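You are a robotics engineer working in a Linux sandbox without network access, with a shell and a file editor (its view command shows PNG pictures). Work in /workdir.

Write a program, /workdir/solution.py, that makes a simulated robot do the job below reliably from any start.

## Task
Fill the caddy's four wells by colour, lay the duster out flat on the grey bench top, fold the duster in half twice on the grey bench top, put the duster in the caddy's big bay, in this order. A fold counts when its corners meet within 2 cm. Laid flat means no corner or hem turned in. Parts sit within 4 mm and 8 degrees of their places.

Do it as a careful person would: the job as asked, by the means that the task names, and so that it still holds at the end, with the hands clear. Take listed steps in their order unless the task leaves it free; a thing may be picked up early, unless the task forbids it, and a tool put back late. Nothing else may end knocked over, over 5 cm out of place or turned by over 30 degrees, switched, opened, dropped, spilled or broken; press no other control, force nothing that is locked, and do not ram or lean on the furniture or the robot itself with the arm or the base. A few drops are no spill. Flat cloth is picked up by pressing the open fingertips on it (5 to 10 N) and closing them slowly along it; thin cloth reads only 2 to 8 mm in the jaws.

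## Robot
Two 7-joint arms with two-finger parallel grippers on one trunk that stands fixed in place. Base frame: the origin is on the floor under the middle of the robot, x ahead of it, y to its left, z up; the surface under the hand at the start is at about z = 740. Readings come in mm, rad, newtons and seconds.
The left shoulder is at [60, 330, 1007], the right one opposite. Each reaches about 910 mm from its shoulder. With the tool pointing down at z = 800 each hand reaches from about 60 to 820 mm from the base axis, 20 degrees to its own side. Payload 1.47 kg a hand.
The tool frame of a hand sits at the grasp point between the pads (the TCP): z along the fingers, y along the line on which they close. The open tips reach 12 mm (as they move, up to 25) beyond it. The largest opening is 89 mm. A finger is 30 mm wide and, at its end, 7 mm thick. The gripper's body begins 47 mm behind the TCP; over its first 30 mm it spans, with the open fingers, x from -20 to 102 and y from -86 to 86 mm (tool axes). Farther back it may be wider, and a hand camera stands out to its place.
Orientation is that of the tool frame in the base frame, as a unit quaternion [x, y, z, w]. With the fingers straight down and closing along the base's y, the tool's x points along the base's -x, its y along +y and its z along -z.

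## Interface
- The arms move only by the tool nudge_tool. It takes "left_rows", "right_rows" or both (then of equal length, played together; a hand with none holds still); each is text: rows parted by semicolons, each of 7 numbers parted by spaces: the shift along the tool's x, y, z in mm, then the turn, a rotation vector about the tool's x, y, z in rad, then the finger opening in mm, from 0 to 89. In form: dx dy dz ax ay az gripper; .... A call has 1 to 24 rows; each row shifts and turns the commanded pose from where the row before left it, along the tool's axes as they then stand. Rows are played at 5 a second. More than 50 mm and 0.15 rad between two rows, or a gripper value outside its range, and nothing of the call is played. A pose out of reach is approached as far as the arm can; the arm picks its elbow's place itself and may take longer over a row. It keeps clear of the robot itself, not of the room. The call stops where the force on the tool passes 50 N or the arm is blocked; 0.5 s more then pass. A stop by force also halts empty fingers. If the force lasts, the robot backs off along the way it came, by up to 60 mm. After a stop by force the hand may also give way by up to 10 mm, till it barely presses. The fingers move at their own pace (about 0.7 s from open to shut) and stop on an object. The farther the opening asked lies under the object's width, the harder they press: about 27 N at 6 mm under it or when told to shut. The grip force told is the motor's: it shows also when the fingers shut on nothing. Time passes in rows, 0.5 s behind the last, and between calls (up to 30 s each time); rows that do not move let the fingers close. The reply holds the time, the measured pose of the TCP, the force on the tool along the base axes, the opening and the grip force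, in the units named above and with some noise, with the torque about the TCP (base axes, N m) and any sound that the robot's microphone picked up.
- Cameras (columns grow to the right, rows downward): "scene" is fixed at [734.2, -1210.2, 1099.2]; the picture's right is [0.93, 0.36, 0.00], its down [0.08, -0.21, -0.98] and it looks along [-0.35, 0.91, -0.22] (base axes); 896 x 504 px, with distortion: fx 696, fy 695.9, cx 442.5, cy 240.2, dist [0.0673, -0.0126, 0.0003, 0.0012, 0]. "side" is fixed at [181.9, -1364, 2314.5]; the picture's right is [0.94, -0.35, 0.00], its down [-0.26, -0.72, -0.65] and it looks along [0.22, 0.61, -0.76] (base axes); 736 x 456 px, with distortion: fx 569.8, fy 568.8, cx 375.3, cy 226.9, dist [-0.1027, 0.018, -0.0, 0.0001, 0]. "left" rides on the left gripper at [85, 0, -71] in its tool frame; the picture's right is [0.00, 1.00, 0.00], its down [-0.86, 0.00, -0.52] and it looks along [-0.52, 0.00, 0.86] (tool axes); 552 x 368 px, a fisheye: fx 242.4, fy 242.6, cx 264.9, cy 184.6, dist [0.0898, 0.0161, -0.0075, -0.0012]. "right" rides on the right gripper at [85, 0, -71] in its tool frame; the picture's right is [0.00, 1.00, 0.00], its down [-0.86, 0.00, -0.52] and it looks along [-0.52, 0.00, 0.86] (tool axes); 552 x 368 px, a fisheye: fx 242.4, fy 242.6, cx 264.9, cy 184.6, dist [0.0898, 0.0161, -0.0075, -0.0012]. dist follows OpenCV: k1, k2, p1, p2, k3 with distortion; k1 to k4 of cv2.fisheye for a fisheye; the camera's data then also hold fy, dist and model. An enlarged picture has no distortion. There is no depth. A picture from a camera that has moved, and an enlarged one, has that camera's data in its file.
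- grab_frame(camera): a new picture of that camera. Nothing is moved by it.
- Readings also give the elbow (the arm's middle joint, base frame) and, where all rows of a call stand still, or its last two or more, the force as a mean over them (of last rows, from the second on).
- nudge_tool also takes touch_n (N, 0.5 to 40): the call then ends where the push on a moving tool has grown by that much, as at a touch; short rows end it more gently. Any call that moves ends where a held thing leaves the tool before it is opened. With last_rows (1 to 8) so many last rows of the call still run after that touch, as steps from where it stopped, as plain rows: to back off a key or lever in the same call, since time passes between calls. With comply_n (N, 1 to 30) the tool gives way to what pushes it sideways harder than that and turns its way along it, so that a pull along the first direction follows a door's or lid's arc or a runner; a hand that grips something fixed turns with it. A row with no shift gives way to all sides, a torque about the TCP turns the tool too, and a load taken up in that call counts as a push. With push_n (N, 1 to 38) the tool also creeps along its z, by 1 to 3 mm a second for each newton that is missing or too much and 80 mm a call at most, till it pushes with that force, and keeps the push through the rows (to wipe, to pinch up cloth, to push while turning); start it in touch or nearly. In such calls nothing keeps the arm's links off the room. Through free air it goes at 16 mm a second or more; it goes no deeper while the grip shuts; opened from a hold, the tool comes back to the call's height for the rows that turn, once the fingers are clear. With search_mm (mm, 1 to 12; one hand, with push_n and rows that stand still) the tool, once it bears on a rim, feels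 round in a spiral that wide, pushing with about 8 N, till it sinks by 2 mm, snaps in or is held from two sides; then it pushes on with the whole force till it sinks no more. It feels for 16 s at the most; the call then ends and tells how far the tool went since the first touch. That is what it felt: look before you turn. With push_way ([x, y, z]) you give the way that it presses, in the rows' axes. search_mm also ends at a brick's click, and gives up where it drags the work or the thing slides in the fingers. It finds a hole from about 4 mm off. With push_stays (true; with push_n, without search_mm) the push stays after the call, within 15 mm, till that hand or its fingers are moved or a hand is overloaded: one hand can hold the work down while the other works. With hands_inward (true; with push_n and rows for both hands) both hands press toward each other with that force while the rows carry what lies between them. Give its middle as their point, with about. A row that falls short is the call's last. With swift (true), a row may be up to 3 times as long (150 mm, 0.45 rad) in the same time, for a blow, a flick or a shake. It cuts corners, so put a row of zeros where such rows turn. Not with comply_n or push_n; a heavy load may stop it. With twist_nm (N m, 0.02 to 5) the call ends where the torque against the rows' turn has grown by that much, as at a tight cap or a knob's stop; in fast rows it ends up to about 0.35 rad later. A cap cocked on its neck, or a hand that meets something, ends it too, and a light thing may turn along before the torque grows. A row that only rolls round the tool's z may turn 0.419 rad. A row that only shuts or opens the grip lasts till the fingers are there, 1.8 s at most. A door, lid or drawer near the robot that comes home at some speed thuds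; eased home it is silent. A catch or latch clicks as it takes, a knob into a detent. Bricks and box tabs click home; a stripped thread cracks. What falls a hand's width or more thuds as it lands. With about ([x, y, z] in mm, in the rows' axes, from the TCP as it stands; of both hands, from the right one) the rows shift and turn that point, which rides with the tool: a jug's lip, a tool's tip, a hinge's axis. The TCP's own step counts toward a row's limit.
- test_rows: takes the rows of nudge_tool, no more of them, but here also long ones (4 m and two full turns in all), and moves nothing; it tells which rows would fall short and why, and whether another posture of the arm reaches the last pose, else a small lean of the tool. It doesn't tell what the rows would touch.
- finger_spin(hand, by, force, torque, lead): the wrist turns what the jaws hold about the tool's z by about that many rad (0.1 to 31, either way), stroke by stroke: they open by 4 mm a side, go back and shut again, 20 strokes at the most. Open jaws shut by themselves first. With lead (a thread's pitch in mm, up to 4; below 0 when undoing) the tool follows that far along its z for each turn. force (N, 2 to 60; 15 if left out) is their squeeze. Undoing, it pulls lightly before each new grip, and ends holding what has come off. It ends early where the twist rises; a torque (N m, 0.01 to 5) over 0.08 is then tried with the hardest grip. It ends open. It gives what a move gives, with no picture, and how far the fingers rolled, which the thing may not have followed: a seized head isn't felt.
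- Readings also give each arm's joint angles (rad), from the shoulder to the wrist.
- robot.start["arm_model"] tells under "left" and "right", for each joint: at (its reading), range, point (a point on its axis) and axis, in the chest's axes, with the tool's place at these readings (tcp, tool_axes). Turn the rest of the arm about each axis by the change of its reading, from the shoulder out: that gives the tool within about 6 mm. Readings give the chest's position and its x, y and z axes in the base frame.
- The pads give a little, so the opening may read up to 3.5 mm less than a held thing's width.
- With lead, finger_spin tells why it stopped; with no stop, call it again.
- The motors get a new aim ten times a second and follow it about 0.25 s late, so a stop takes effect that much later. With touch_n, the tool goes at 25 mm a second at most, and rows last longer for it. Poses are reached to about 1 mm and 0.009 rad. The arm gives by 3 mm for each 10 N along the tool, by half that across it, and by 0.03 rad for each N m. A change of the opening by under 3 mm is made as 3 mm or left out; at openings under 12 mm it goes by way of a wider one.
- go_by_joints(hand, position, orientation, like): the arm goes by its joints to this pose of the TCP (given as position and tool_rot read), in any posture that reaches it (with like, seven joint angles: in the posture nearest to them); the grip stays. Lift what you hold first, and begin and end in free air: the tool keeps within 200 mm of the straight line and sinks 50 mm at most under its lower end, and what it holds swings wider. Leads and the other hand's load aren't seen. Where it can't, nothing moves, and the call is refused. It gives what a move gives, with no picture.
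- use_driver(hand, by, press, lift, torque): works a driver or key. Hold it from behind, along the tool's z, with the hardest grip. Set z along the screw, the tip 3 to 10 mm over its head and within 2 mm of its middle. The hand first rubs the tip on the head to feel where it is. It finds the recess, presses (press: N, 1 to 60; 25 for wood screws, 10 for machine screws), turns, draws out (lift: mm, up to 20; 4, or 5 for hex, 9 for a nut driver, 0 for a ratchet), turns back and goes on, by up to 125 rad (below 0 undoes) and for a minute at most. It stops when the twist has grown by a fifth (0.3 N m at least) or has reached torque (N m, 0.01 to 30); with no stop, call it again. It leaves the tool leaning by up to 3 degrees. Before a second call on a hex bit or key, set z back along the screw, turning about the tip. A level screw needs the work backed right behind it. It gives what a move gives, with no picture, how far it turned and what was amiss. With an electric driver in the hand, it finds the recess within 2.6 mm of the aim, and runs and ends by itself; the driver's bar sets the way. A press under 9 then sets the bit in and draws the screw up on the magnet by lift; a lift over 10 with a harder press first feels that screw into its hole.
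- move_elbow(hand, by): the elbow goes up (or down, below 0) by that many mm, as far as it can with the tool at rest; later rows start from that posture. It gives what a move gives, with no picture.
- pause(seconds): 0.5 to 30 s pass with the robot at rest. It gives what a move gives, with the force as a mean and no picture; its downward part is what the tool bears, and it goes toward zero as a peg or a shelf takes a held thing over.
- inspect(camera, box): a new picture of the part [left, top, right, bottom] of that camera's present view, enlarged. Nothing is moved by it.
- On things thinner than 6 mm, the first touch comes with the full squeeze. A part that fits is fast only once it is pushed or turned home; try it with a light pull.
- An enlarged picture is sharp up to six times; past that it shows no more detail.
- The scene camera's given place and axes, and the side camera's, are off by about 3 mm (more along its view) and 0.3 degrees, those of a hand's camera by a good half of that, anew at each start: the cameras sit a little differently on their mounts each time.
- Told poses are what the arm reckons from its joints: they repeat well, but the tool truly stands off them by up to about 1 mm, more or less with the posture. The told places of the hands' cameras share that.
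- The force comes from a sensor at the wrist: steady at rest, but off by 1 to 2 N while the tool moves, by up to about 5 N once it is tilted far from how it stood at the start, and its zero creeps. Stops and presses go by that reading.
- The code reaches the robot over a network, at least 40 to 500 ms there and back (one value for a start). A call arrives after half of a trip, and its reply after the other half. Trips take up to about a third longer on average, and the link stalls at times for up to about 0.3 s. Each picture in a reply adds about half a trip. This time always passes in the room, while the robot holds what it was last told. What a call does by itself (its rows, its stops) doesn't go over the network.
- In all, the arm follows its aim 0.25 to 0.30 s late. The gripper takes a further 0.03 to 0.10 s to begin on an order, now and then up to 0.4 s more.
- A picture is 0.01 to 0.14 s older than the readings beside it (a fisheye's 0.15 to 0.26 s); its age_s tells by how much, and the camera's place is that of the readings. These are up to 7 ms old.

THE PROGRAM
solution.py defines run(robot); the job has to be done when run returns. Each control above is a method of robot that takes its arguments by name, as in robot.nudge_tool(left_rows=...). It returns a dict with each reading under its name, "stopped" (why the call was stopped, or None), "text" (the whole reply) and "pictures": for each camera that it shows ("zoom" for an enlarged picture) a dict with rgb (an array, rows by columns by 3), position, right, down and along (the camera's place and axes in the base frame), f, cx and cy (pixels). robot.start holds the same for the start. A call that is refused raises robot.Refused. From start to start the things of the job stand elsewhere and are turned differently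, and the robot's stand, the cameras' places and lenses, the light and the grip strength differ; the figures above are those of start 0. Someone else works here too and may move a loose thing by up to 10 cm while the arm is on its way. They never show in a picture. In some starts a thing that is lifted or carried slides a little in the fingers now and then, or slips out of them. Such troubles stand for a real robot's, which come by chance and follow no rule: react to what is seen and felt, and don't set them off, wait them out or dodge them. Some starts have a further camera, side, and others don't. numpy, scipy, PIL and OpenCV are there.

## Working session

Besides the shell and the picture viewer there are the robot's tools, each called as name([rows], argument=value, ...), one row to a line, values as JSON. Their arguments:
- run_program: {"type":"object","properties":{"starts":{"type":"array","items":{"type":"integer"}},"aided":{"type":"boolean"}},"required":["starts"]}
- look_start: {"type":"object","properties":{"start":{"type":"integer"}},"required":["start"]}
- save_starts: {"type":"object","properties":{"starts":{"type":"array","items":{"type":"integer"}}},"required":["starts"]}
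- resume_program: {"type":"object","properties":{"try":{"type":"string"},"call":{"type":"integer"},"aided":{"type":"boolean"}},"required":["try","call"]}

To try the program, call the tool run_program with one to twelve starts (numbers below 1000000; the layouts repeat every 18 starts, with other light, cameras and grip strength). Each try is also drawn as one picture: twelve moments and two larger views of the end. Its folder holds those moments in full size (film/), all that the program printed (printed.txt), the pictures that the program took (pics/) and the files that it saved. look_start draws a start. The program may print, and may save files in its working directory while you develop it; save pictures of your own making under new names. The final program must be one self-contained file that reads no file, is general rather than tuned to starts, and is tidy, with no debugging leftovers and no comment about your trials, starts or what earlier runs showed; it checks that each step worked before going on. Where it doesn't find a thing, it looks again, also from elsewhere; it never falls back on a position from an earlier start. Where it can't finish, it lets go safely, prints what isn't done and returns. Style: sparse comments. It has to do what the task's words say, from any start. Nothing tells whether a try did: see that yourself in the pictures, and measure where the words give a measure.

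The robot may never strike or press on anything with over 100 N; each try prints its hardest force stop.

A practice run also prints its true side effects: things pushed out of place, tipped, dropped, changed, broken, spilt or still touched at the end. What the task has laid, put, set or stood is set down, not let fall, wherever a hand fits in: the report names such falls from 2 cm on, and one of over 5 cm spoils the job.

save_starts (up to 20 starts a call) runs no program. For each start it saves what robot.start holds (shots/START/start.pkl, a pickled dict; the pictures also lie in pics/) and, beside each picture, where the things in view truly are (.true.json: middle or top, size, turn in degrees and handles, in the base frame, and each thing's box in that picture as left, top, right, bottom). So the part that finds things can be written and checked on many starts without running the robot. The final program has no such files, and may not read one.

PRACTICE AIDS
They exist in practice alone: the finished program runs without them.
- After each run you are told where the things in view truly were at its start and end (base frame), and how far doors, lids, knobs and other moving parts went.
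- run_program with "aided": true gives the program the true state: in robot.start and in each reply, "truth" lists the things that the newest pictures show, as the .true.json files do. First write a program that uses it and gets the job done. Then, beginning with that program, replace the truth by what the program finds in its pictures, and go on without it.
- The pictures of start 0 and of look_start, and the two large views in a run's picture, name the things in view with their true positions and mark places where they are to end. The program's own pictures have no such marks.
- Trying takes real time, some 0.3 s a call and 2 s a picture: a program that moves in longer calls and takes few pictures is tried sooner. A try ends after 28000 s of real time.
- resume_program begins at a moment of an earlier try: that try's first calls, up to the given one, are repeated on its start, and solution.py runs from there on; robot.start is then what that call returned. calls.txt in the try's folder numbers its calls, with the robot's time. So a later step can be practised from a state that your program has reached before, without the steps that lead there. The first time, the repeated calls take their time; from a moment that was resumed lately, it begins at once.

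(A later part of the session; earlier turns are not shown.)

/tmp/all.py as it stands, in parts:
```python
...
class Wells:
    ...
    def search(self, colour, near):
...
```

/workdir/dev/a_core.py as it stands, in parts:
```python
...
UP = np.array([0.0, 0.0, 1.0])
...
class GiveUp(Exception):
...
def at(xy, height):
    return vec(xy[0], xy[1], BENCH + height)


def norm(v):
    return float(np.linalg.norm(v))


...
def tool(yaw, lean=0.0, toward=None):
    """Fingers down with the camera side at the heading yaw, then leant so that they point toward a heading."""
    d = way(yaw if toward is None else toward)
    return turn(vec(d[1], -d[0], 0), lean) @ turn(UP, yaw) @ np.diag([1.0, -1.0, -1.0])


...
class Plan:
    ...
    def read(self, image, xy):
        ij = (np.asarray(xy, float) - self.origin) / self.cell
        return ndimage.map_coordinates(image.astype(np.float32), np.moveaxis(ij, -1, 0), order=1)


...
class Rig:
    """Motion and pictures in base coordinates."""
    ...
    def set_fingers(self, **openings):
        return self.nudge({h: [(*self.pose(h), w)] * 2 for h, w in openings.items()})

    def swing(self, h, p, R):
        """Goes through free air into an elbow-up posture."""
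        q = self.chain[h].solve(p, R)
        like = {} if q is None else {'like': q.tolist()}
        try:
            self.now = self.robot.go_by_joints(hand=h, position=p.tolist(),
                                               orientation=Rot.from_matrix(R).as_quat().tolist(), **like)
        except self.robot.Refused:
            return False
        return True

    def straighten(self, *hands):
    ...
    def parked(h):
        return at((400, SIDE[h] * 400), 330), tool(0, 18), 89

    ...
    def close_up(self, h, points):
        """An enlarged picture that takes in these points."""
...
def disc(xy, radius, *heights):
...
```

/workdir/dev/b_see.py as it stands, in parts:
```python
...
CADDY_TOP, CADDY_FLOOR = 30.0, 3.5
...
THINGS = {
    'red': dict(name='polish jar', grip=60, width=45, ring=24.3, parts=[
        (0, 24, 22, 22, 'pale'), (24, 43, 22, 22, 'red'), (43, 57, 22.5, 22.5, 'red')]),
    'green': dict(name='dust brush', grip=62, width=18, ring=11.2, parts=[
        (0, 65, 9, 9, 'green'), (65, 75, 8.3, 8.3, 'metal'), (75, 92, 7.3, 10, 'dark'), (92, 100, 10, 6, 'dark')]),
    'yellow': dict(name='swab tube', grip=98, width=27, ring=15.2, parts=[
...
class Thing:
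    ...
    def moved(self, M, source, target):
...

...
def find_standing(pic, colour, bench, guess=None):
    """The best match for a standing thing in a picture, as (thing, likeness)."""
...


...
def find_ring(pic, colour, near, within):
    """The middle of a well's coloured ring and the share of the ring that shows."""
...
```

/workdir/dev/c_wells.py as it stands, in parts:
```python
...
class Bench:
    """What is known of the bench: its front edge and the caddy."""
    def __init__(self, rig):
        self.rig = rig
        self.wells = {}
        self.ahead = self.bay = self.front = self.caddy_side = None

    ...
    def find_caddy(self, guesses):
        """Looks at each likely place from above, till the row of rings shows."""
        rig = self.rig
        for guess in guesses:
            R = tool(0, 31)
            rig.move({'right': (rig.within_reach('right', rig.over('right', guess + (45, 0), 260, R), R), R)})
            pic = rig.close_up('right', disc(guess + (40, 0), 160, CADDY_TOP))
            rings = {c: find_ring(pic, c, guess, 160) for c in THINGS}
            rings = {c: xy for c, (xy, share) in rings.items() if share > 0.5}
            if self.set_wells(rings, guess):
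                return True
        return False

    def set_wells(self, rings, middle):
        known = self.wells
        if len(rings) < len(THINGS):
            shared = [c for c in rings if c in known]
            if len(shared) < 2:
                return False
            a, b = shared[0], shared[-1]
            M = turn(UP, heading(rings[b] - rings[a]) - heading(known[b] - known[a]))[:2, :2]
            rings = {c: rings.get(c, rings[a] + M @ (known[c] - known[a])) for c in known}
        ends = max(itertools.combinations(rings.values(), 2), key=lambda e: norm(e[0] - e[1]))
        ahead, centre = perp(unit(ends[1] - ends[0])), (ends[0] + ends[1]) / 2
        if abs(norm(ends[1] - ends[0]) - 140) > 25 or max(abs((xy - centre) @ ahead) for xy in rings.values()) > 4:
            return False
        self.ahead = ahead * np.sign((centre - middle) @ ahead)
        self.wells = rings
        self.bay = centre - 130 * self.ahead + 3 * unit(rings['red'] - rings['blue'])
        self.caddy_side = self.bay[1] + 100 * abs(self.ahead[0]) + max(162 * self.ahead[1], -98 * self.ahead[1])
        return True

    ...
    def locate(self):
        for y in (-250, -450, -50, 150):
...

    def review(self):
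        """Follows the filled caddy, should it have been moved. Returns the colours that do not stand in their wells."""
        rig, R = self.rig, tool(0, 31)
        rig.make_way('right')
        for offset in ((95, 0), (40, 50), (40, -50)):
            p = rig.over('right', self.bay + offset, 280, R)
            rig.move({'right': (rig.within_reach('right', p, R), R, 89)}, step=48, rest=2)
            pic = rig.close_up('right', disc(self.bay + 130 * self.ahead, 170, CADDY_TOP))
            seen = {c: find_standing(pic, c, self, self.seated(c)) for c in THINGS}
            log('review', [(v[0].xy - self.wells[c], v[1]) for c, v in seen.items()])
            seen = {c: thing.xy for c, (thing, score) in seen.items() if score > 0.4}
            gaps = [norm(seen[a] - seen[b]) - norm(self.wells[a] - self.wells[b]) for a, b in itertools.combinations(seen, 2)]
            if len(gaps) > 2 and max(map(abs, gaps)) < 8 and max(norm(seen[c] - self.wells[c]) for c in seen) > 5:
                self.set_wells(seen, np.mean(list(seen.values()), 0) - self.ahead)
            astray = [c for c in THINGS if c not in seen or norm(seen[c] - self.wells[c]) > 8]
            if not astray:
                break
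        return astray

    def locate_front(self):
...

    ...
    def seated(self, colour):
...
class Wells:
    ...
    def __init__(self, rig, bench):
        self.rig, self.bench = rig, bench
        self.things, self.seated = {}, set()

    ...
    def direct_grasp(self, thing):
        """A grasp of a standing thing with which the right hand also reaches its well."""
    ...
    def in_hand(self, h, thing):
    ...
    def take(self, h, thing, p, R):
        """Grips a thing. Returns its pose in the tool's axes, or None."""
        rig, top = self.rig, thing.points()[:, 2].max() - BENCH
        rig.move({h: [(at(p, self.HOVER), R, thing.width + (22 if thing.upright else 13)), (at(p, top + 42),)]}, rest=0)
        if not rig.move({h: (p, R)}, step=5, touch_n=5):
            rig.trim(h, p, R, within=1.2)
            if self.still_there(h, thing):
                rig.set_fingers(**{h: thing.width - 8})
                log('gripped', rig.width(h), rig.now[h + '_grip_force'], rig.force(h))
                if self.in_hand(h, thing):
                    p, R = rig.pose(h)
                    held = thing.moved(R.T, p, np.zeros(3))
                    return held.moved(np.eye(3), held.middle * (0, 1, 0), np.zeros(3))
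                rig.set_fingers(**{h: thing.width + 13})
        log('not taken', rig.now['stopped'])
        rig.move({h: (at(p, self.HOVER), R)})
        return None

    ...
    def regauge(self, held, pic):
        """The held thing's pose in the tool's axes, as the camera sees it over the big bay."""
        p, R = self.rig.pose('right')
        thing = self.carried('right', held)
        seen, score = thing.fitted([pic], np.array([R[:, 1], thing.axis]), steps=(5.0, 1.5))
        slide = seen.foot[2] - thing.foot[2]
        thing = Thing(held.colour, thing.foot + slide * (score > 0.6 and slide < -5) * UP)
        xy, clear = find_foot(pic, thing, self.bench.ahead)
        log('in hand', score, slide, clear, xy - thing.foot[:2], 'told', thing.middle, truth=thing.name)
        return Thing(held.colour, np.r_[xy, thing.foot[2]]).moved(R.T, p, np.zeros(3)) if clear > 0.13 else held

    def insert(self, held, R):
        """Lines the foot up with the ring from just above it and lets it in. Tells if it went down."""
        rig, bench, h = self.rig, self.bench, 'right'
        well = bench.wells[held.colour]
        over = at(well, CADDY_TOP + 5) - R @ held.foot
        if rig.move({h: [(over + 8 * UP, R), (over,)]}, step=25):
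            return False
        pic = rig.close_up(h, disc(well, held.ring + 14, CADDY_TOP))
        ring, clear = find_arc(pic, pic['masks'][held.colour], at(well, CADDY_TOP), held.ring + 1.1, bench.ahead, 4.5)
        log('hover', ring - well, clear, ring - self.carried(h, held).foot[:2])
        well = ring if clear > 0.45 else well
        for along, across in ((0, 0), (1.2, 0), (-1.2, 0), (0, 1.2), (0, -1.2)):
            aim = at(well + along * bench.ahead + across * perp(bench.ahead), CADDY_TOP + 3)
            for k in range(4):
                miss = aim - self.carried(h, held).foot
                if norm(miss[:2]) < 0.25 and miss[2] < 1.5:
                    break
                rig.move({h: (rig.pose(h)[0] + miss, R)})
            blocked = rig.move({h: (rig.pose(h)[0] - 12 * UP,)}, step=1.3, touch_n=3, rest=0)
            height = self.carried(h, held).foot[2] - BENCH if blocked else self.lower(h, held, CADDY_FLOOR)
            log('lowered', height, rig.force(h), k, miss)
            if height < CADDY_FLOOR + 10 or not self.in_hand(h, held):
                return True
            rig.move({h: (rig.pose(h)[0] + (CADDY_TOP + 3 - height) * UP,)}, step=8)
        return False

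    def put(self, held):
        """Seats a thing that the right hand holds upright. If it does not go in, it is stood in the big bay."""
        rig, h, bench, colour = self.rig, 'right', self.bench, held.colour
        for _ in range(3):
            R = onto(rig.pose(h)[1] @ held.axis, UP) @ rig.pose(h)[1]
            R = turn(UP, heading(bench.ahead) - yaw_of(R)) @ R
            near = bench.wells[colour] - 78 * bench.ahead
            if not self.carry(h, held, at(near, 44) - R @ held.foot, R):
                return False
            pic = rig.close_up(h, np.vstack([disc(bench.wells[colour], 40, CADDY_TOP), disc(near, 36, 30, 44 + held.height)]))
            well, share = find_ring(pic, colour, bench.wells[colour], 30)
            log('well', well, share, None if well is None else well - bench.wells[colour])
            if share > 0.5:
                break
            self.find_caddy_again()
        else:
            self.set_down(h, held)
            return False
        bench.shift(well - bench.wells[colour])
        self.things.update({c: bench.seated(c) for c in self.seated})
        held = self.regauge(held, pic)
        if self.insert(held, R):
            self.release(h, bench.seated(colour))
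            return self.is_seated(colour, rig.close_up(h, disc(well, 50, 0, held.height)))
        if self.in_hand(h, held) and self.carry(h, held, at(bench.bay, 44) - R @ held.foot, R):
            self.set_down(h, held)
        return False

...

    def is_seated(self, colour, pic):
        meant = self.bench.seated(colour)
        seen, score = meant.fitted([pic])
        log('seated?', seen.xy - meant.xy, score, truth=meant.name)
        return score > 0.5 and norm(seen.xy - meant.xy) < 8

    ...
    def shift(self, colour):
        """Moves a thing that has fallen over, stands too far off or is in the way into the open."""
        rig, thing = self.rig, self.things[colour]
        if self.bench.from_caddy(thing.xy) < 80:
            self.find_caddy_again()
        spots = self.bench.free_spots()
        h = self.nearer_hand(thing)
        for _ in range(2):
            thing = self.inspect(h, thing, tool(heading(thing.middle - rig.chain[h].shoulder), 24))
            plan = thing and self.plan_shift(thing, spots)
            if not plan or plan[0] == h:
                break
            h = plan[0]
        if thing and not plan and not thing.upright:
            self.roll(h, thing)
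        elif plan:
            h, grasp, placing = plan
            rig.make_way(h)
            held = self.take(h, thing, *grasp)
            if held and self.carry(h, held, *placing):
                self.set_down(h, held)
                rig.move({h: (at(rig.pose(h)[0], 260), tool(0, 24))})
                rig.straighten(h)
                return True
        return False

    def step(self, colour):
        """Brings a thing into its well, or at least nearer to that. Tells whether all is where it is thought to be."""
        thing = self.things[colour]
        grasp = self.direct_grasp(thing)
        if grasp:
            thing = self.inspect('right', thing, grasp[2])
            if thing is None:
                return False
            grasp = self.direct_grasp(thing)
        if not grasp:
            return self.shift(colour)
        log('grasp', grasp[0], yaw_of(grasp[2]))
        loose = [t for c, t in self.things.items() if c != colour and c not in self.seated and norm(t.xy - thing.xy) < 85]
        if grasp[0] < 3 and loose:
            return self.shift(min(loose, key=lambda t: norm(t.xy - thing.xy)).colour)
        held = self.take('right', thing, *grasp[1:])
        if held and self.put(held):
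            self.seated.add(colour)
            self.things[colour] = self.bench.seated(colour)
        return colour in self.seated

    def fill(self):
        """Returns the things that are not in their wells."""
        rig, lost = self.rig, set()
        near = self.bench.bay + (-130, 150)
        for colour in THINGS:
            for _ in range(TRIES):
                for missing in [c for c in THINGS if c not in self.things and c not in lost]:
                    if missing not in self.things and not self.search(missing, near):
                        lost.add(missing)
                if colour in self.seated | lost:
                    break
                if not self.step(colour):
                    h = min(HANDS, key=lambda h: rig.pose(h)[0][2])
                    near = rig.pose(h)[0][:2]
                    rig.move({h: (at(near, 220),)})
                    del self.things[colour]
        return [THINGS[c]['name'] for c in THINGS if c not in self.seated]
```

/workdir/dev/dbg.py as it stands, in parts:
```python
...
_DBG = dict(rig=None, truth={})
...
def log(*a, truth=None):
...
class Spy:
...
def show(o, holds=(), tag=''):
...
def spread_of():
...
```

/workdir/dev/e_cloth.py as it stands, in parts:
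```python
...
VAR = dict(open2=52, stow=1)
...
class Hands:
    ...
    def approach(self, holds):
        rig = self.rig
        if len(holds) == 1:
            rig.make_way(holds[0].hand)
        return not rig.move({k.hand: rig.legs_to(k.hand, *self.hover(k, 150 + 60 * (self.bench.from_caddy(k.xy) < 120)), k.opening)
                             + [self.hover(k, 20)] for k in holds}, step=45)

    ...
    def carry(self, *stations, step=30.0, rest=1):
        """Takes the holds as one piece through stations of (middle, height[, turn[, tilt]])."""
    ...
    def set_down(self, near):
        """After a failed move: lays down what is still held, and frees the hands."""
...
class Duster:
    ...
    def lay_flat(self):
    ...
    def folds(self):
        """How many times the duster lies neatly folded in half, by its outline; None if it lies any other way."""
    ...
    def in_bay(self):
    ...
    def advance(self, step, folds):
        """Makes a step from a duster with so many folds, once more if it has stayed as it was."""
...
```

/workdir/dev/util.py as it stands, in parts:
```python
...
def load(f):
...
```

```bash
cd /workdir/dev; cat d_outline.py dbg.py
```

```text
# ---------------------------------------------------------------- the duster's outline

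DUSTER = 300.0


def fit_line(points):
    middle = points.mean(0)
    d = np.linalg.svd(points - middle, full_matrices=False)[2][0]
    return middle, d * np.sign(d @ (points[-1] - points[0]))


def cross(a, b):
    return a[..., 0] * b[..., 1] - a[..., 1] * b[..., 0]


class Tip:
    """A convex corner of an outline, with the straight runs that leave it."""

    def __init__(self, rim, i):
        self.index, self.xy = i, rim[i]
        sides = [rim[(i + s * np.arange(len(rim) // 2)) % len(rim)] for s in (-1, 1)]
        lines = [fit_line(side[4:24]) for side in sides]
        self.back, self.forth = lines[0][1], lines[1][1]
        self.angle = math.degrees(math.acos(np.clip(self.back @ self.forth, -1, 1)))
        self.rough = max(abs(cross(d, side[4:24] - m)).max() for side, (m, d) in zip(sides, lines))
        meet = lines[0][0] + self.back * cross(lines[1][0] - lines[0][0], self.forth) / (cross(self.back, self.forth) + 1e-9)
        self.blunt = norm(meet - self.xy)
        self.square = math.exp(-((self.angle - 88) / 19) ** 2 - (self.blunt / 14) ** 2 - (self.rough / 6) ** 2)


class Site:
    """A point of the rim that a hand might take, with the ways in which the rim runs on from it."""

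    def __init__(self, outline, i, tip=None):
        self.xy, self.clean, self.square = outline.rim[i], outline.clean[i], tip.square if tip else 0.0
        self.back, self.forth = (tip.back, tip.forth) if tip else (-outline.forth[i], outline.forth[i])


class Outline:
    """The duster's rim as seen from above, counter-clockwise with a point every 2 mm."""

    def __init__(self, plan, mask):
        contour = max(cv2.findContours(mask.astype(np.uint8), cv2.RETR_EXTERNAL, cv2.CHAIN_APPROX_NONE)[0], key=len)
        rim = ndimage.gaussian_filter1d(plan.xy[contour[:, 0, 1], contour[:, 0, 0]], 1.2, axis=0, mode='wrap')
        if cross(rim, np.roll(rim, -1, 0)).sum() < 0:
            rim = rim[::-1]
        rim = np.vstack([rim, rim[:1]])
        run = np.r_[0, np.cumsum(np.linalg.norm(np.diff(rim, axis=0), axis=1))]
        self.rim = rim = np.stack([np.interp(np.arange(0, run[-1], 2.0), run, c) for c in rim.T], 1)
        self.plan, self.mask = plan, ndimage.binary_fill_holes(mask)
        self.share = self.mask.sum() * plan.cell ** 2 / DUSTER ** 2
        self.middle = plan.xy[self.mask].mean(0)
        a, b = rim - np.roll(rim, 10, 0), np.roll(rim, -10, 0) - rim
        bend = np.arctan2(cross(a, b), (a * b).sum(1))
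        peaks = (bend > 0.5) & (bend == ndimage.maximum_filter1d(bend, 21, mode='wrap'))
        self.tips = [Tip(rim, i) for i in np.flatnonzero(peaks)]
        self.forth = np.array([unit(d) for d in np.roll(rim, -7, 0) - np.roll(rim, 7, 0)])
        self.inward = self.forth[:, ::-1] * (-1, 1)

    def judge(self, red, bare):
        """Rates the rim: a single flat layer darkens the bench beside it hardly at all and has no edges behind it."""
        def blur(image, where, mm):
            weight = cv2.GaussianBlur(where.astype(np.float32), (0, 0), mm / self.plan.cell)
            return cv2.GaussianBlur(image * where, (0, 0), mm / self.plan.cell) / (weight + 1e-6)
        away = ndimage.distance_transform_edt(~self.mask) * self.plan.cell
        lit = self.plan.read(blur(red, bare & (away > 20) & (away < 45), 14), self.rim - 22 * self.inward)
        beside = np.mean([self.plan.read(red, self.rim - d * self.inward) for d in (4, 5, 6, 7)], 0)
        self.halo = ndimage.uniform_filter1d(np.clip(1 - beside / (lit + 1e-6), 0, 0.3) + (lit < 20), 9, mode='wrap')
        shade = blur(np.log(red + 8), ndimage.binary_erosion(self.mask, iterations=2), 1.6)
        steep = np.hypot(*np.gradient(shade, self.plan.cell)) > 0.011
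        self.creases = steep & ndimage.binary_erosion(self.mask, iterations=4)
        self.ruffled = blur(self.creases.astype(np.float32), self.mask, 11)
        behind = self.plan.read(self.ruffled, self.rim + 16 * self.inward)
        self.clean = ndimage.uniform_filter1d(np.exp(-(self.halo / 0.105) ** 2), 19, mode='wrap') * np.exp(-behind / 0.3)

    def sites(self):
        plain = [i for i in range(0, len(self.rim), 7) if all(norm(self.rim[i] - t.xy) > 30 for t in self.tips)]
        return [Site(self, t.index, t) for t in self.tips] + [Site(self, i) for i in plain]

    def covers(self, xy):
        return self.plan.read(self.mask, np.atleast_2d(xy)) > 0.5

    def box(self):
        """The corners of the smallest rectangle round the rim."""
        return cv2.boxPoints(cv2.minAreaRect(self.rim.astype(np.float32))).astype(float)

    def size(self):
        box = self.box()
        return sorted((norm(box[1] - box[0]), norm(box[2] - box[1])))

    def sides(self):
        """The middles of the four sides of a roughly rectangular rim, counter-clockwise."""
        n = len(self.rim)
        ends = sorted(np.linalg.norm(self.rim - c, axis=1).argmin() for c in self.box())
        return [self.rim[(a + np.arange((b - a) % n + 1)) % n] for a, b in zip(ends, ends[1:] + ends[:1])]

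    def lines(self):
        return [fit_line(side[len(side) // 8:-len(side) // 8]) for side in self.sides()]

    def corners(self):
        """Where the four straightened sides meet."""
        lines = self.lines()
        return np.array([m + d * cross(n - m, e) / (cross(d, e) + 1e-9)
                         for (m, d), (n, e) in zip(lines, lines[1:] + lines[:1])])

    def lengths(self):
        corners = self.corners()
        return np.linalg.norm(corners - np.roll(corners, 1, 0), axis=1)

    def gaps(self):
        """How far the rim falls short of each corner."""
        return np.array([np.linalg.norm(self.rim - c, axis=1).min() for c in self.corners()])

    def creased(self, near=None):
        """The area of the creases, in all or round a place."""
        places = self.plan.xy[self.creases]
        return self.plan.cell ** 2 * (len(places) if near is None else np.sum(np.linalg.norm(places - near, axis=1) < 110))

    def flaws(self):
        """How badly each corner lies, from 0 to 1."""
        corners, lengths = self.corners(), self.lengths()
        short = np.clip(DUSTER - 9 - np.minimum(lengths, np.roll(lengths, -1)), 0, 12)
        shaded = [1 - self.clean[np.linalg.norm(self.rim - c, axis=1) < 70].mean() for c in corners]
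        creased = np.array([self.creased(c) for c in corners])
        return np.minimum(np.maximum(self.gaps() - 4.5, 0) / 4 + creased / 600 + short * (0.02 + 0.08 * vec(*shaded)), 1)


def find_duster(pic, near, level=0.0):
    """The duster's outline in a picture from above, and whether all of it shows."""
    plan = Plan(near, 360, 1.5, level + 1)
    seen = ndimage.binary_opening(plan.take(pic, pic['masks']['orange']) > 0.5)
    patches = blobs(ndimage.binary_closing(seen, iterations=2), 1500)
    if not patches:
        return None, False
    sat = plan.take(pic, pic['hsv'][1])
    mask = max(patches, key=lambda b: np.maximum(sat[b[0]] - 0.55, 0).sum())[0]
    open_view = plan.take(pic, ~finger_mask(pic)) > 0.5
    open_view[[0, -1]] = open_view[:, [0, -1]] = False
    outline = Outline(plan, mask)
    outline.judge(plan.take(pic, pic['rgb'][..., 0]), plan.take(pic, pic['masks']['pale']) > 0.9)
    return outline, np.count_nonzero(ndimage.binary_dilation(mask, iterations=3) & ~open_view) < 12


def carve(top, pics):
    """Points, 4 mm apart, of the space that the duster takes up as it hangs from a place."""
    points = top + np.moveaxis(np.mgrid[-140:141:4, -140:141:4, -440:-90:4], 0, -1)
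    votes = np.zeros(points.shape[:3], int)
    for pic in pics:
        hue, sat, val = pic['hsv']
        cloth = ndimage.binary_closing((hue > 0) & (hue < 28) & (sat > 0.36) & (val > 0.14), iterations=2)
        verdict = np.where(ndimage.binary_fill_holes(cloth), 1, np.where(finger_mask(pic), 0, -9))
        votes += ndimage.map_coordinates(verdict, np.moveaxis(project(pic, points)[..., ::-1], -1, 0), order=0)
    labels, count = ndimage.label(votes >= 2, np.ones((3, 3, 3)))
    return points[labels == 1 + np.bincount(labels.ravel())[1:].argmax()] if count else np.zeros((0, 3))


import time as _time
_T0 = _time.time()
_DBG = dict(rig=None, truth={})
np.set_printoptions(precision=1, suppress=True, linewidth=200)


def fmt(v):
    if isinstance(v, (float, np.floating)):
        return '%.2f' % v if abs(v) < 10 else '%.1f' % v
    if isinstance(v, (list, tuple)):
        return '(' + ' '.join(fmt(x) for x in v) + ')'
    return str(v)


def log(*a, truth=None):
    rig = _DBG['rig']
    a = [fmt(v) for v in a]
    t = _DBG['truth'].get(truth)
    if t:
        a += ['| TRUE', ' '.join('%d,%d,%d' % tuple(c) for c in t.get('own_corners') or [t['centre']]), t.get('lies_open') or t.get('tilt')]
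    with open('log.txt', 'a') as f:
        print('[%d %.0fs %.0fw]' % (_DBG['n'], rig.now.get('time', 0) if rig else 0, _time.time() - _T0), *a, file=f)


class Spy:
    def __init__(self, robot):
        self._r = robot
        self.start, self.Refused = robot.start, robot.Refused
        _DBG['n'] = 0
        if robot.start.get('time', 1) != 0:
            import pickle
            self.start = dict(robot.pause(seconds=0.5))
            self.start['arm_model'] = robot.start.get('arm_model') or pickle.load(open('/workdir/shots/0/start.pkl', 'rb'))['arm_model']
            self.start['pictures'] = {h: robot.grab_frame(camera=h)['pictures'][h] for h in HANDS}
        self._note(robot.start)

    def _note(self, r):
        for t in r.get('truth', []):
            _DBG['truth'][t['name']] = t

    def __getattr__(self, name):
        def call(**kw):
            r = getattr(self._r, name)(**kw)
            _DBG['n'] += 1
            self._note(r)
            if r.get('pictures'):
                with open('pics.txt', 'a') as f:
                    import glob, json
                    rig = _DBG['rig']
                    print(json.dumps(dict(n=_DBG['n'], file=sorted(glob.glob('pics/*.png'))[-1], cam=kw.get('camera'), truth=r.get('truth'),
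                                          now={k: v for k, v in (rig.now if rig else {}).items() if k.endswith(('position', 'rot', 'width'))})), file=f)
            extra = [l for l in r['text'].split('\n') if not l.startswith(('time', 'left_', 'right_', 'chest', 'left joints', 'right joints', 'taken')) and 'times; it has' not in l and 'stops so far' not in l]
            extra = [l for l in extra if 'as much as was asked' not in l]
            text = ' / '.join(extra)[:260]
            if text and text not in _DBG.setdefault('said', set()):
                _DBG['said'].add(text)
                log('   !', name, text)
            return r
        return call


def show(o, holds=(), tag=''):
    _DBG['k'] = _DBG.get('k', 0) + 1
    pic, plan = _DBG['pic'], Plan(o.middle, 230, 1.15, 1.0)
    im = np.dstack([plan.take(pic, pic['rgb'][..., c]) for c in (2, 1, 0)]).astype(np.uint8)[::-1, ::-1].copy()

    def px(xy):
        ij = (np.asarray(xy[:2]) - plan.origin) / plan.cell
        return int(plan.shape[1] - 1 - ij[1]), int(plan.shape[0] - 1 - ij[0])
    for p, d, c in zip(o.rim[::3], o.inward[::3], o.clean[::3]):
        if c > 0.25:
            cv2.line(im, px(p - 9 * d), px(p - (9 + 14 * c) * d), (0, 170, 0) if c > 0.6 else (0, 200, 220), 2)
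    for k in holds:
        c = way(k.yaw + 90)
        for s in (-1, 1):
            m = k.xy + s * (k.opening / 2 + 3) * c
            cv2.line(im, px(m - 15 * perp(c)), px(m + 15 * perp(c)), (255, 0, 0) if k.hand == 'left' else (255, 255, 0), 5)
    for i, c in enumerate(_DBG['truth'].get('duster', {}).get('own_corners', [])):
        cv2.circle(im, px(c), 4, (0, 0, 0), -1)
        cv2.putText(im, 'ABCD'[i], px(np.array(c[:2]) - (0, 5)), 0, 0.7, (0, 0, 0), 2)
    cv2.putText(im, '%.2f %s' % (o.share, tag), (4, 392), 0, 0.85, (160, 0, 0), 2)
    cv2.imwrite('v%02d_%d.png' % (_DBG['k'], _DBG['n']), im)
    log('>>', tag)


def snap(tag, holds, size=230, level=False):
    rig = _DBG['rig']
    if 'scene' not in _DBG:
        _DBG['scene'] = rig.robot.start['pictures'].get('scene') or rig.robot.grab_frame(camera='scene')['pictures']['scene']
    sc = _DBG['scene']
    c = np.mean([rig.pose(k.hand)[0] for k in holds], 0)
    c[2] = c[2] + 90 if level else (c[2] + BENCH) / 2 + 20
    u = project(sc, c)
    r = sc['f'] * size / norm(c - sc['position'])
    box = np.clip(np.r_[u - r, u + r], 0, [896, 504, 896, 504]).astype(int).tolist()
    im = rig.robot.inspect(camera='scene', box=box)['pictures']['zoom']['rgb']
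    _DBG['k'] = _DBG.get('k', 0) + 1
    cv2.imwrite('v%02d_%d_%s.png' % (_DBG['k'], _DBG['n'], tag), im[..., ::-1])
    log(tag, truth='duster')


_sort_colours = sort_colours


def sort_colours(pic, grey):
    _DBG['pic'] = pic
    return _sort_colours(pic, grey)


def spread_of():
    c = np.array(_DBG['truth'].get('duster', {}).get('own_corners', np.zeros((4, 3))))
    return sorted(round(norm(a - b)) for a, b in itertools.combinations(c, 2))


def show_air(pics, shape, tip):
    ims = []
    for pic in pics:
        top = np.r_[shape[:, :2].mean(0), BENCH + 380]
        side = perp(unit((top - pic['position'])[:2]))
        z, u = np.mgrid[230:-250:-1.2, 150:-150:-1.2]
        uv = project(pic, top + u[..., None] * np.r_[side, 0] + z[..., None] * UP).astype(np.float32)
        im = pic['rgb'][..., ::-1].copy()
        cv2.circle(im, tuple(int(v) for v in project(pic, tip)), 3, (255, 0, 0), -1)
        for c in _DBG['truth'].get('duster', {}).get('own_corners', []):
            cv2.circle(im, tuple(int(v) for v in project(pic, c)), 2, (0, 0, 0), -1)
        ims.append(cv2.remap(im, uv[..., 0], uv[..., 1], cv2.INTER_LINEAR))
    _DBG['k'] = _DBG.get('k', 0) + 1
    cv2.imwrite('v%02d_%d_air.png' % (_DBG['k'], _DBG['n']), np.hstack(ims))
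    log('tip', tip, truth='duster')
```

```bash
cd /workdir; cat dev/wsum.py; grep -H 'in hand' runs/0[1-3]*_start*/log.txt 2>/dev/null | python3 -c "
import sys,re
for l in sys.stdin:
    f=l.split(':')[0].split('/')[1]
    m=re.search(r'in hand (\S+) (\S+) (\S+) \[(.*?)\] told \[(.*?)\](?: \| TRUE (\S+))?',l)
    if not m: continue
    sc,sl,cl=map(float,m.groups()[:3]); told=[float(v) for v in m.group(5).split()]
    if m.group(6):
        t=[float(v) for v in m.group(6).split(',')]
        if sl<-4 or abs(t[2]-told[2])>4: print(f,sc,sl,cl,m.group(4),'dz true',round(t[2]-told[2],1),'dxy',round(t[0]-told[0],1),round(t[1]-told[1],1), 'z',told[2])
"; grep -l 'in hand' runs/*/log.txt | wc -l
```

```text
import sys,re,glob
for r in sorted(glob.glob('/workdir/runs/%s_start*'%sys.argv[1]),key=lambda r:int(r.split('start')[1])):
    out=[]
    for l in open(r+'/log.txt'):
        n=l.split()[0][1:]
        if 'gripped' in l: out.append('| w'+l.split()[4][:2])
        if 'left the tool' in l and '!' in l: out.append('SLIP@'+re.search(r'row (\d+)',l)[1]+'#'+n)
        if 'not taken' in l: out.append('NT#'+n)
        if 'shift plan' in l: out.append('SHIFT#'+n)
        if '] roll' in l: out.append('ROLL#'+n)
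        if '] inspect' in l:
            v=l.split('|')[0].split()
            if v[-1]=='2' or float(v[-2])<0.7: out.append('i%s/%s'%(v[-2],v[-1]))
        if 'in hand' in l:
            v=l.split(); out.append('s%.0f c%s'%(float(v[6]),v[7]))
        if '] hover' in l: out.append('h'+re.sub(r'\s+',',',re.search(r'hover \[\s*(.*?)\s*\]',l)[1]))
        if 'DROP' in l: out.append('DROP')
        if 'lowered' in l: out.append('L%.0f'%float(l.split()[4]))
        if 'seated?' in l: out.append(l.split('|')[0].split()[-1])
        if '] bay' in l or 'wells done' in l: break
    print(r.split('start')[1],' '.join(out))
018_start15 0.69 -4.54 0.32 -0.4  1.4 dz true 0.0 dxy -0.1 0.6 z 833.0
019_start19 0.57 -6.23 0.25  0.  -0.4 dz true -0.1 dxy 0.1 -0.2 z 835.1
019_start19 0.89 -4.89 0.49  0.2 -0.4 dz true -0.6 dxy 0.2 -0.8 z 843.6
019_start20 0.92 -4.65 0.25 0.6 0.  dz true -3.8 dxy -0.8 -0.1 z 811.8
019_start23 0.95 -4.01 0.24 -0.2 -2.  dz true 0.2 dxy -1.2 0.2 z 811.8
019_start23 0.61 -10.5 0.27  0.  -2.2 dz true 7.5 dxy 0.3 0.0 z 823.5
019_start23 0.93 -4.57 0.33  0.4 -0.6 dz true 0.1 dxy -0.7 0.7 z 832.9
019_start24 0.64 -6.01 0.3 -2.2  1.8 dz true 5.9 dxy -2.8 0.3 z 828.1
019_start24 0.57 -4.85 0.28 0.2 1.8 dz true 0.7 dxy -1.8 -0.3 z 833.3
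019_start34 0.56 -6.55 0.24  0.2 -0.2 dz true -0.3 dxy -0.3 -0.3 z 834.3
019_start34 0.92 -4.51 0.29 0.2 0.4 dz true 0.1 dxy 0.2 -0.8 z 832.9
019_start34 0.88 -5.8 0.35 -0.2 -0.4 dz true 6.0 dxy 0.8 -0.1 z 837.0
37
```

```bash
cd /workdir/dev; cp c_wells.py old/c_wells_034.py; python3 - <<'EOF'
s=open('c_wells.py').read()
def rep(a,b,n=1):
    global s
    assert s.count(a)>=1,a
    if n==1: assert s.count(a)==1,(a,s.count(a))
    s=s.replace(a,b)
rep("""        self.wells = {}
        self.ahead""","""        self.wells, self.filled = {}, set()
        self.ahead""")
rep('''till the row of rings shows."""''','''till the row of wells shows, by their rings or by what stands in them."""''')
rep("""            rings = {c: find_ring(pic, c, guess, 160) for c in THINGS}
            rings = {c: xy for c, (xy, share) in rings.items() if share > 0.5}
            if self.set_wells(rings, guess):
""","""            rings = {c: find_ring(pic, c, guess, 160) for c in THINGS if c not in self.filled}
            rings = {c: xy for c, (xy, share) in rings.items() if share > 0.5}
            if self.set_wells({**rings, **self.standing(pic)}, guess):
""")
rep("""    def set_wells(self, rings, middle):
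        known = self.wells
        if len(rings) < len(THINGS):
            shared = [c for c in rings if c in known]
            if len(shared) < 2:
                return False
            a, b = shared[0], shared[-1]
""","""    def standing(self, pic):
        seen = {c: find_standing(pic, c, self, self.seated(c)) for c in self.filled}
        log('standing', [(c, v[0].xy - self.wells[c], v[1]) for c, v in seen.items()])
        return {c: thing.xy for c, (thing, score) in seen.items() if score > 0.4}

    def set_wells(self, rings, middle):
        known = self.wells
        if len(rings) < 2 or len(rings) < len(THINGS) and not known:
            return False
        if known:
            pairs = [(a, b) for a, b in itertools.combinations(rings, 2)]
            if max(abs(norm(rings[a] - rings[b]) - norm(known[a] - known[b])) for a, b in pairs) > 8:
                return False
            a, b = max(pairs, key=lambda v: norm(known[v[0]] - known[v[1]]))
""")
rep("""            pic = rig.close_up('right', disc(self.bay + 130 * self.ahead, 170, CADDY_TOP))
            seen = {c: find_standing(pic, c, self, self.seated(c)) for c in THINGS}
            log('review', [(v[0].xy - self.wells[c], v[1]) for c, v in seen.items()])
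            seen = {c: thing.xy for c, (thing, score) in seen.items() if score > 0.4}
            gaps = [norm(seen[a] - seen[b]) - norm(self.wells[a] - self.wells[b]) for a, b in itertools.combinations(seen, 2)]
            if len(gaps) > 2 and max(map(abs, gaps)) < 8 and max(norm(seen[c] - self.wells[c]) for c in seen) > 5:
""","""            seen = self.standing(rig.close_up('right', disc(self.bay + 130 * self.ahead, 170, CADDY_TOP)))
            if len(seen) > 2 and max(norm(seen[c] - self.wells[c]) for c in seen) > 5:
""")
rep("self.things, self.seated = {}, set()","self.things, self.seated, self.load = {}, bench.filled, None")
rep("""        rig = self.rig
        rig.set_fingers(**{h: thing.width + 7})
""","""        rig, self.load = self.rig, None
        rig.set_fingers(**{h: thing.width + 7})
""")
rep("""                    held = thing.moved(R.T, p, np.zeros(3))
                    return held.moved(np.eye(3), held.middle * (0, 1, 0), np.zeros(3))
""","""                    held = thing.moved(R.T, p, np.zeros(3))
                    held = held.moved(np.eye(3), held.middle * (0, 1, 0), np.zeros(3))
                    self.load = h, held, p, R
                    return held
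""")
rep("slide * (score > 0.6 and slide < -5) * UP","(slide + 4) * (score > 0.5 and slide < -9) * UP")
rep("((0, 0), (1.2, 0), (-1.2, 0), (0, 1.2), (0, -1.2))","((0, 0), (1.3, 0), (-1.3, 0), (0, 1.3), (0, -1.3), (2.7, 0), (-2.7, 0))")
rep("""        else:
            self.set_down(h, held)
            return False
        bench.shift""","""        else:
            return False
        bench.shift""")
rep("""    def is_seated(self, colour, pic):
""","""    def put_back(self):
        \"\"\"Sets a thing that is still in the fingers down where it came from.\"\"\"
        load, self.load = self.load, None
        if load and self.in_hand(*load[:2]):
            h, held, p, R = load
            self.carry(h, held, p + 14 * UP, R)
            self.set_down(h, held)

    def is_seated(self, colour, pic):
""")
rep("""            if thing is None:
                return False
            grasp = self.direct_grasp(thing)
""","""            if thing is None:
                return False
            if thing.upright and norm(thing.xy - self.bench.wells[colour]) < 5:
                self.seated.add(colour)
                return True
            grasp = self.direct_grasp(thing)
""")
rep('''        """Returns the things that are not in their wells."""
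        rig, lost = self.rig, set()
''','''        for _ in range(2):
            self.fill_open_wells()
            if len(self.seated) < len(THINGS):
                break
            for colour in self.bench.review():
                self.seated.remove(colour)
                del self.things[colour]
        if len(self.seated) < len(THINGS):
            raise GiveUp('not in its well: ' + ', '.join(THINGS[c]['name'] for c in THINGS if c not in self.seated))

    def fill_open_wells(self):
        rig, lost = self.rig, set()
''')
rep("""                if not self.step(colour):
""","""                if not self.step(colour):
                    self.put_back()
""")
rep("""                    del self.things[colour]
        return [THINGS[c]['name'] for c in THINGS if c not in self.seated]
""","""                    del self.things[colour]
""")
rep("""        for _ in range(2):
            self.fill_open_wells()
            if len(self.seated) < len(THINGS):
                break
            for colour in self.bench.review():
                self.seated.remove(colour)
                del self.things[colour]
        if len(self.seated) < len(THINGS):
            raise GiveUp(""","""        for _ in range(2):
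            self.fill_open_wells()
            if len(self.seated) < len(THINGS):
                break
            astray = self.bench.review()
            if not astray:
                return
            for colour in astray:
                self.seated.remove(colour)
                del self.things[colour]
        raise GiveUp(""")
rep("pairs = [(a, b) for a, b in itertools.combinations(rings, 2)]","pairs = list(itertools.combinations(rings, 2))")
open('c_wells.py','w').write(s)
EOF
sed -n 25,62p c_wells.py
cat > m7.py <<'EOF'


def run(robot):
    rig = _DBG['rig'] = Rig(Spy(robot))
    bench = Bench(rig)
    rig.swing('left', *rig.parked('left')[:2])
    rig.swing('right', at((490, -250), 340), tool(0, 31))
    bench.locate()
    bench.locate_front()
    w = Wells(rig, bench)
    try:
        w.fill()
    except GiveUp as e:
        w.put_back()
        print(e)
        return
    log('wells done')
    d = Duster(rig, bench)
    look = d.look
    rng = np.random.default_rng(int(robot.start['pictures']['left']['rgb'].sum()))

    def limited():
        o = look()
        if rig.now['time'] > LIMIT:
            show(o, [], 'out of time')
            raise GiveUp('time')
        return o
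    d.look = limited
    try:
        while True:
            d.lay_flat()
            VAR.update(open2=int(rng.choice([46, 54, 62])), stow=int(rng.choice([0, 1, 2])))
            log('VAR', VAR)
            if d.advance(d.fold_first, 0) and d.folds() == 1 and d.advance(d.fold_second, 1):
                d.folds()
                if max(spread_of()) < 45 and d.advance(d.stow, 2):
                    d.folds()
                    d.in_bay()
                    if max(spread_of()) < 20:
                        log('SUCCESS')
    except GiveUp as e:
        log('gave up', e)


LIMIT = 800
EOF
./mk.sh a_core.py dbg.py b_see.py c_wells.py d_outline.py e_cloth.py m7.py; python3 lint.py; grep -h 'wells done' ../runs/019_start*/log.txt | cut -c1-30
```

```text
            rig.move({'right': (rig.within_reach('right', rig.over('right', guess + (45, 0), 260, R), R), R)})
            pic = rig.close_up('right', disc(guess + (40, 0), 160, CADDY_TOP))
            rings = {c: find_ring(pic, c, guess, 160) for c in THINGS if c not in self.filled}
            rings = {c: xy for c, (xy, share) in rings.items() if share > 0.5}
            if self.set_wells({**rings, **self.standing(pic)}, guess):
                return True
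        return False

    def standing(self, pic):
        seen = {c: find_standing(pic, c, self, self.seated(c)) for c in self.filled}
        log('standing', [(c, v[0].xy - self.wells[c], v[1]) for c, v in seen.items()])
        return {c: thing.xy for c, (thing, score) in seen.items() if score > 0.4}

    def set_wells(self, rings, middle):
        known = self.wells
        if len(rings) < 2 or len(rings) < len(THINGS) and not known:
            return False
        if known:
            pairs = list(itertools.combinations(rings, 2))
            if max(abs(norm(rings[a] - rings[b]) - norm(known[a] - known[b])) for a, b in pairs) > 8:
                return False
            a, b = max(pairs, key=lambda v: norm(known[v[0]] - known[v[1]]))
            M = turn(UP, heading(rings[b] - rings[a]) - heading(known[b] - known[a]))[:2, :2]
            rings = {c: rings.get(c, rings[a] + M @ (known[c] - known[a])) for c in known}
        ends = max(itertools.combinations(rings.values(), 2), key=lambda e: norm(e[0] - e[1]))
        ahead, centre = perp(unit(ends[1] - ends[0])), (ends[0] + ends[1]) / 2
        if abs(norm(ends[1] - ends[0]) - 140) > 25 or max(abs((xy - centre) @ ahead) for xy in rings.values()) > 4:
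            return False
        self.ahead = ahead * np.sign((centre - middle) @ ahead)
        self.wells = rings
        self.bay = centre - 130 * self.ahead + 3 * unit(rings['red'] - rings['blue'])
        self.caddy_side = self.bay[1] + 100 * abs(self.ahead[0]) + max(162 * self.ahead[1], -98 * self.ahead[1])
        return True

    def shift(self, by):
        self.wells = {c: xy + by for c, xy in self.wells.items()}
        self.bay, self.caddy_side = self.bay + by, self.caddy_side + by[1]

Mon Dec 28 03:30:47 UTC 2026
never used put_away
[95 164s 275w] wells done ()
[92 150s 263w] wells done ()
[196 290s 522w] wells done ()
[149 207s 374w] wells done ()
[115 180s 322w] wells done ()
[89 137s 256w] wells done ()
[100 158s 282w] wells done ()
[121 210s 375w] wells done ()
[145 239s 431w] wells done ()
[89 162s 278w] wells done ()
```

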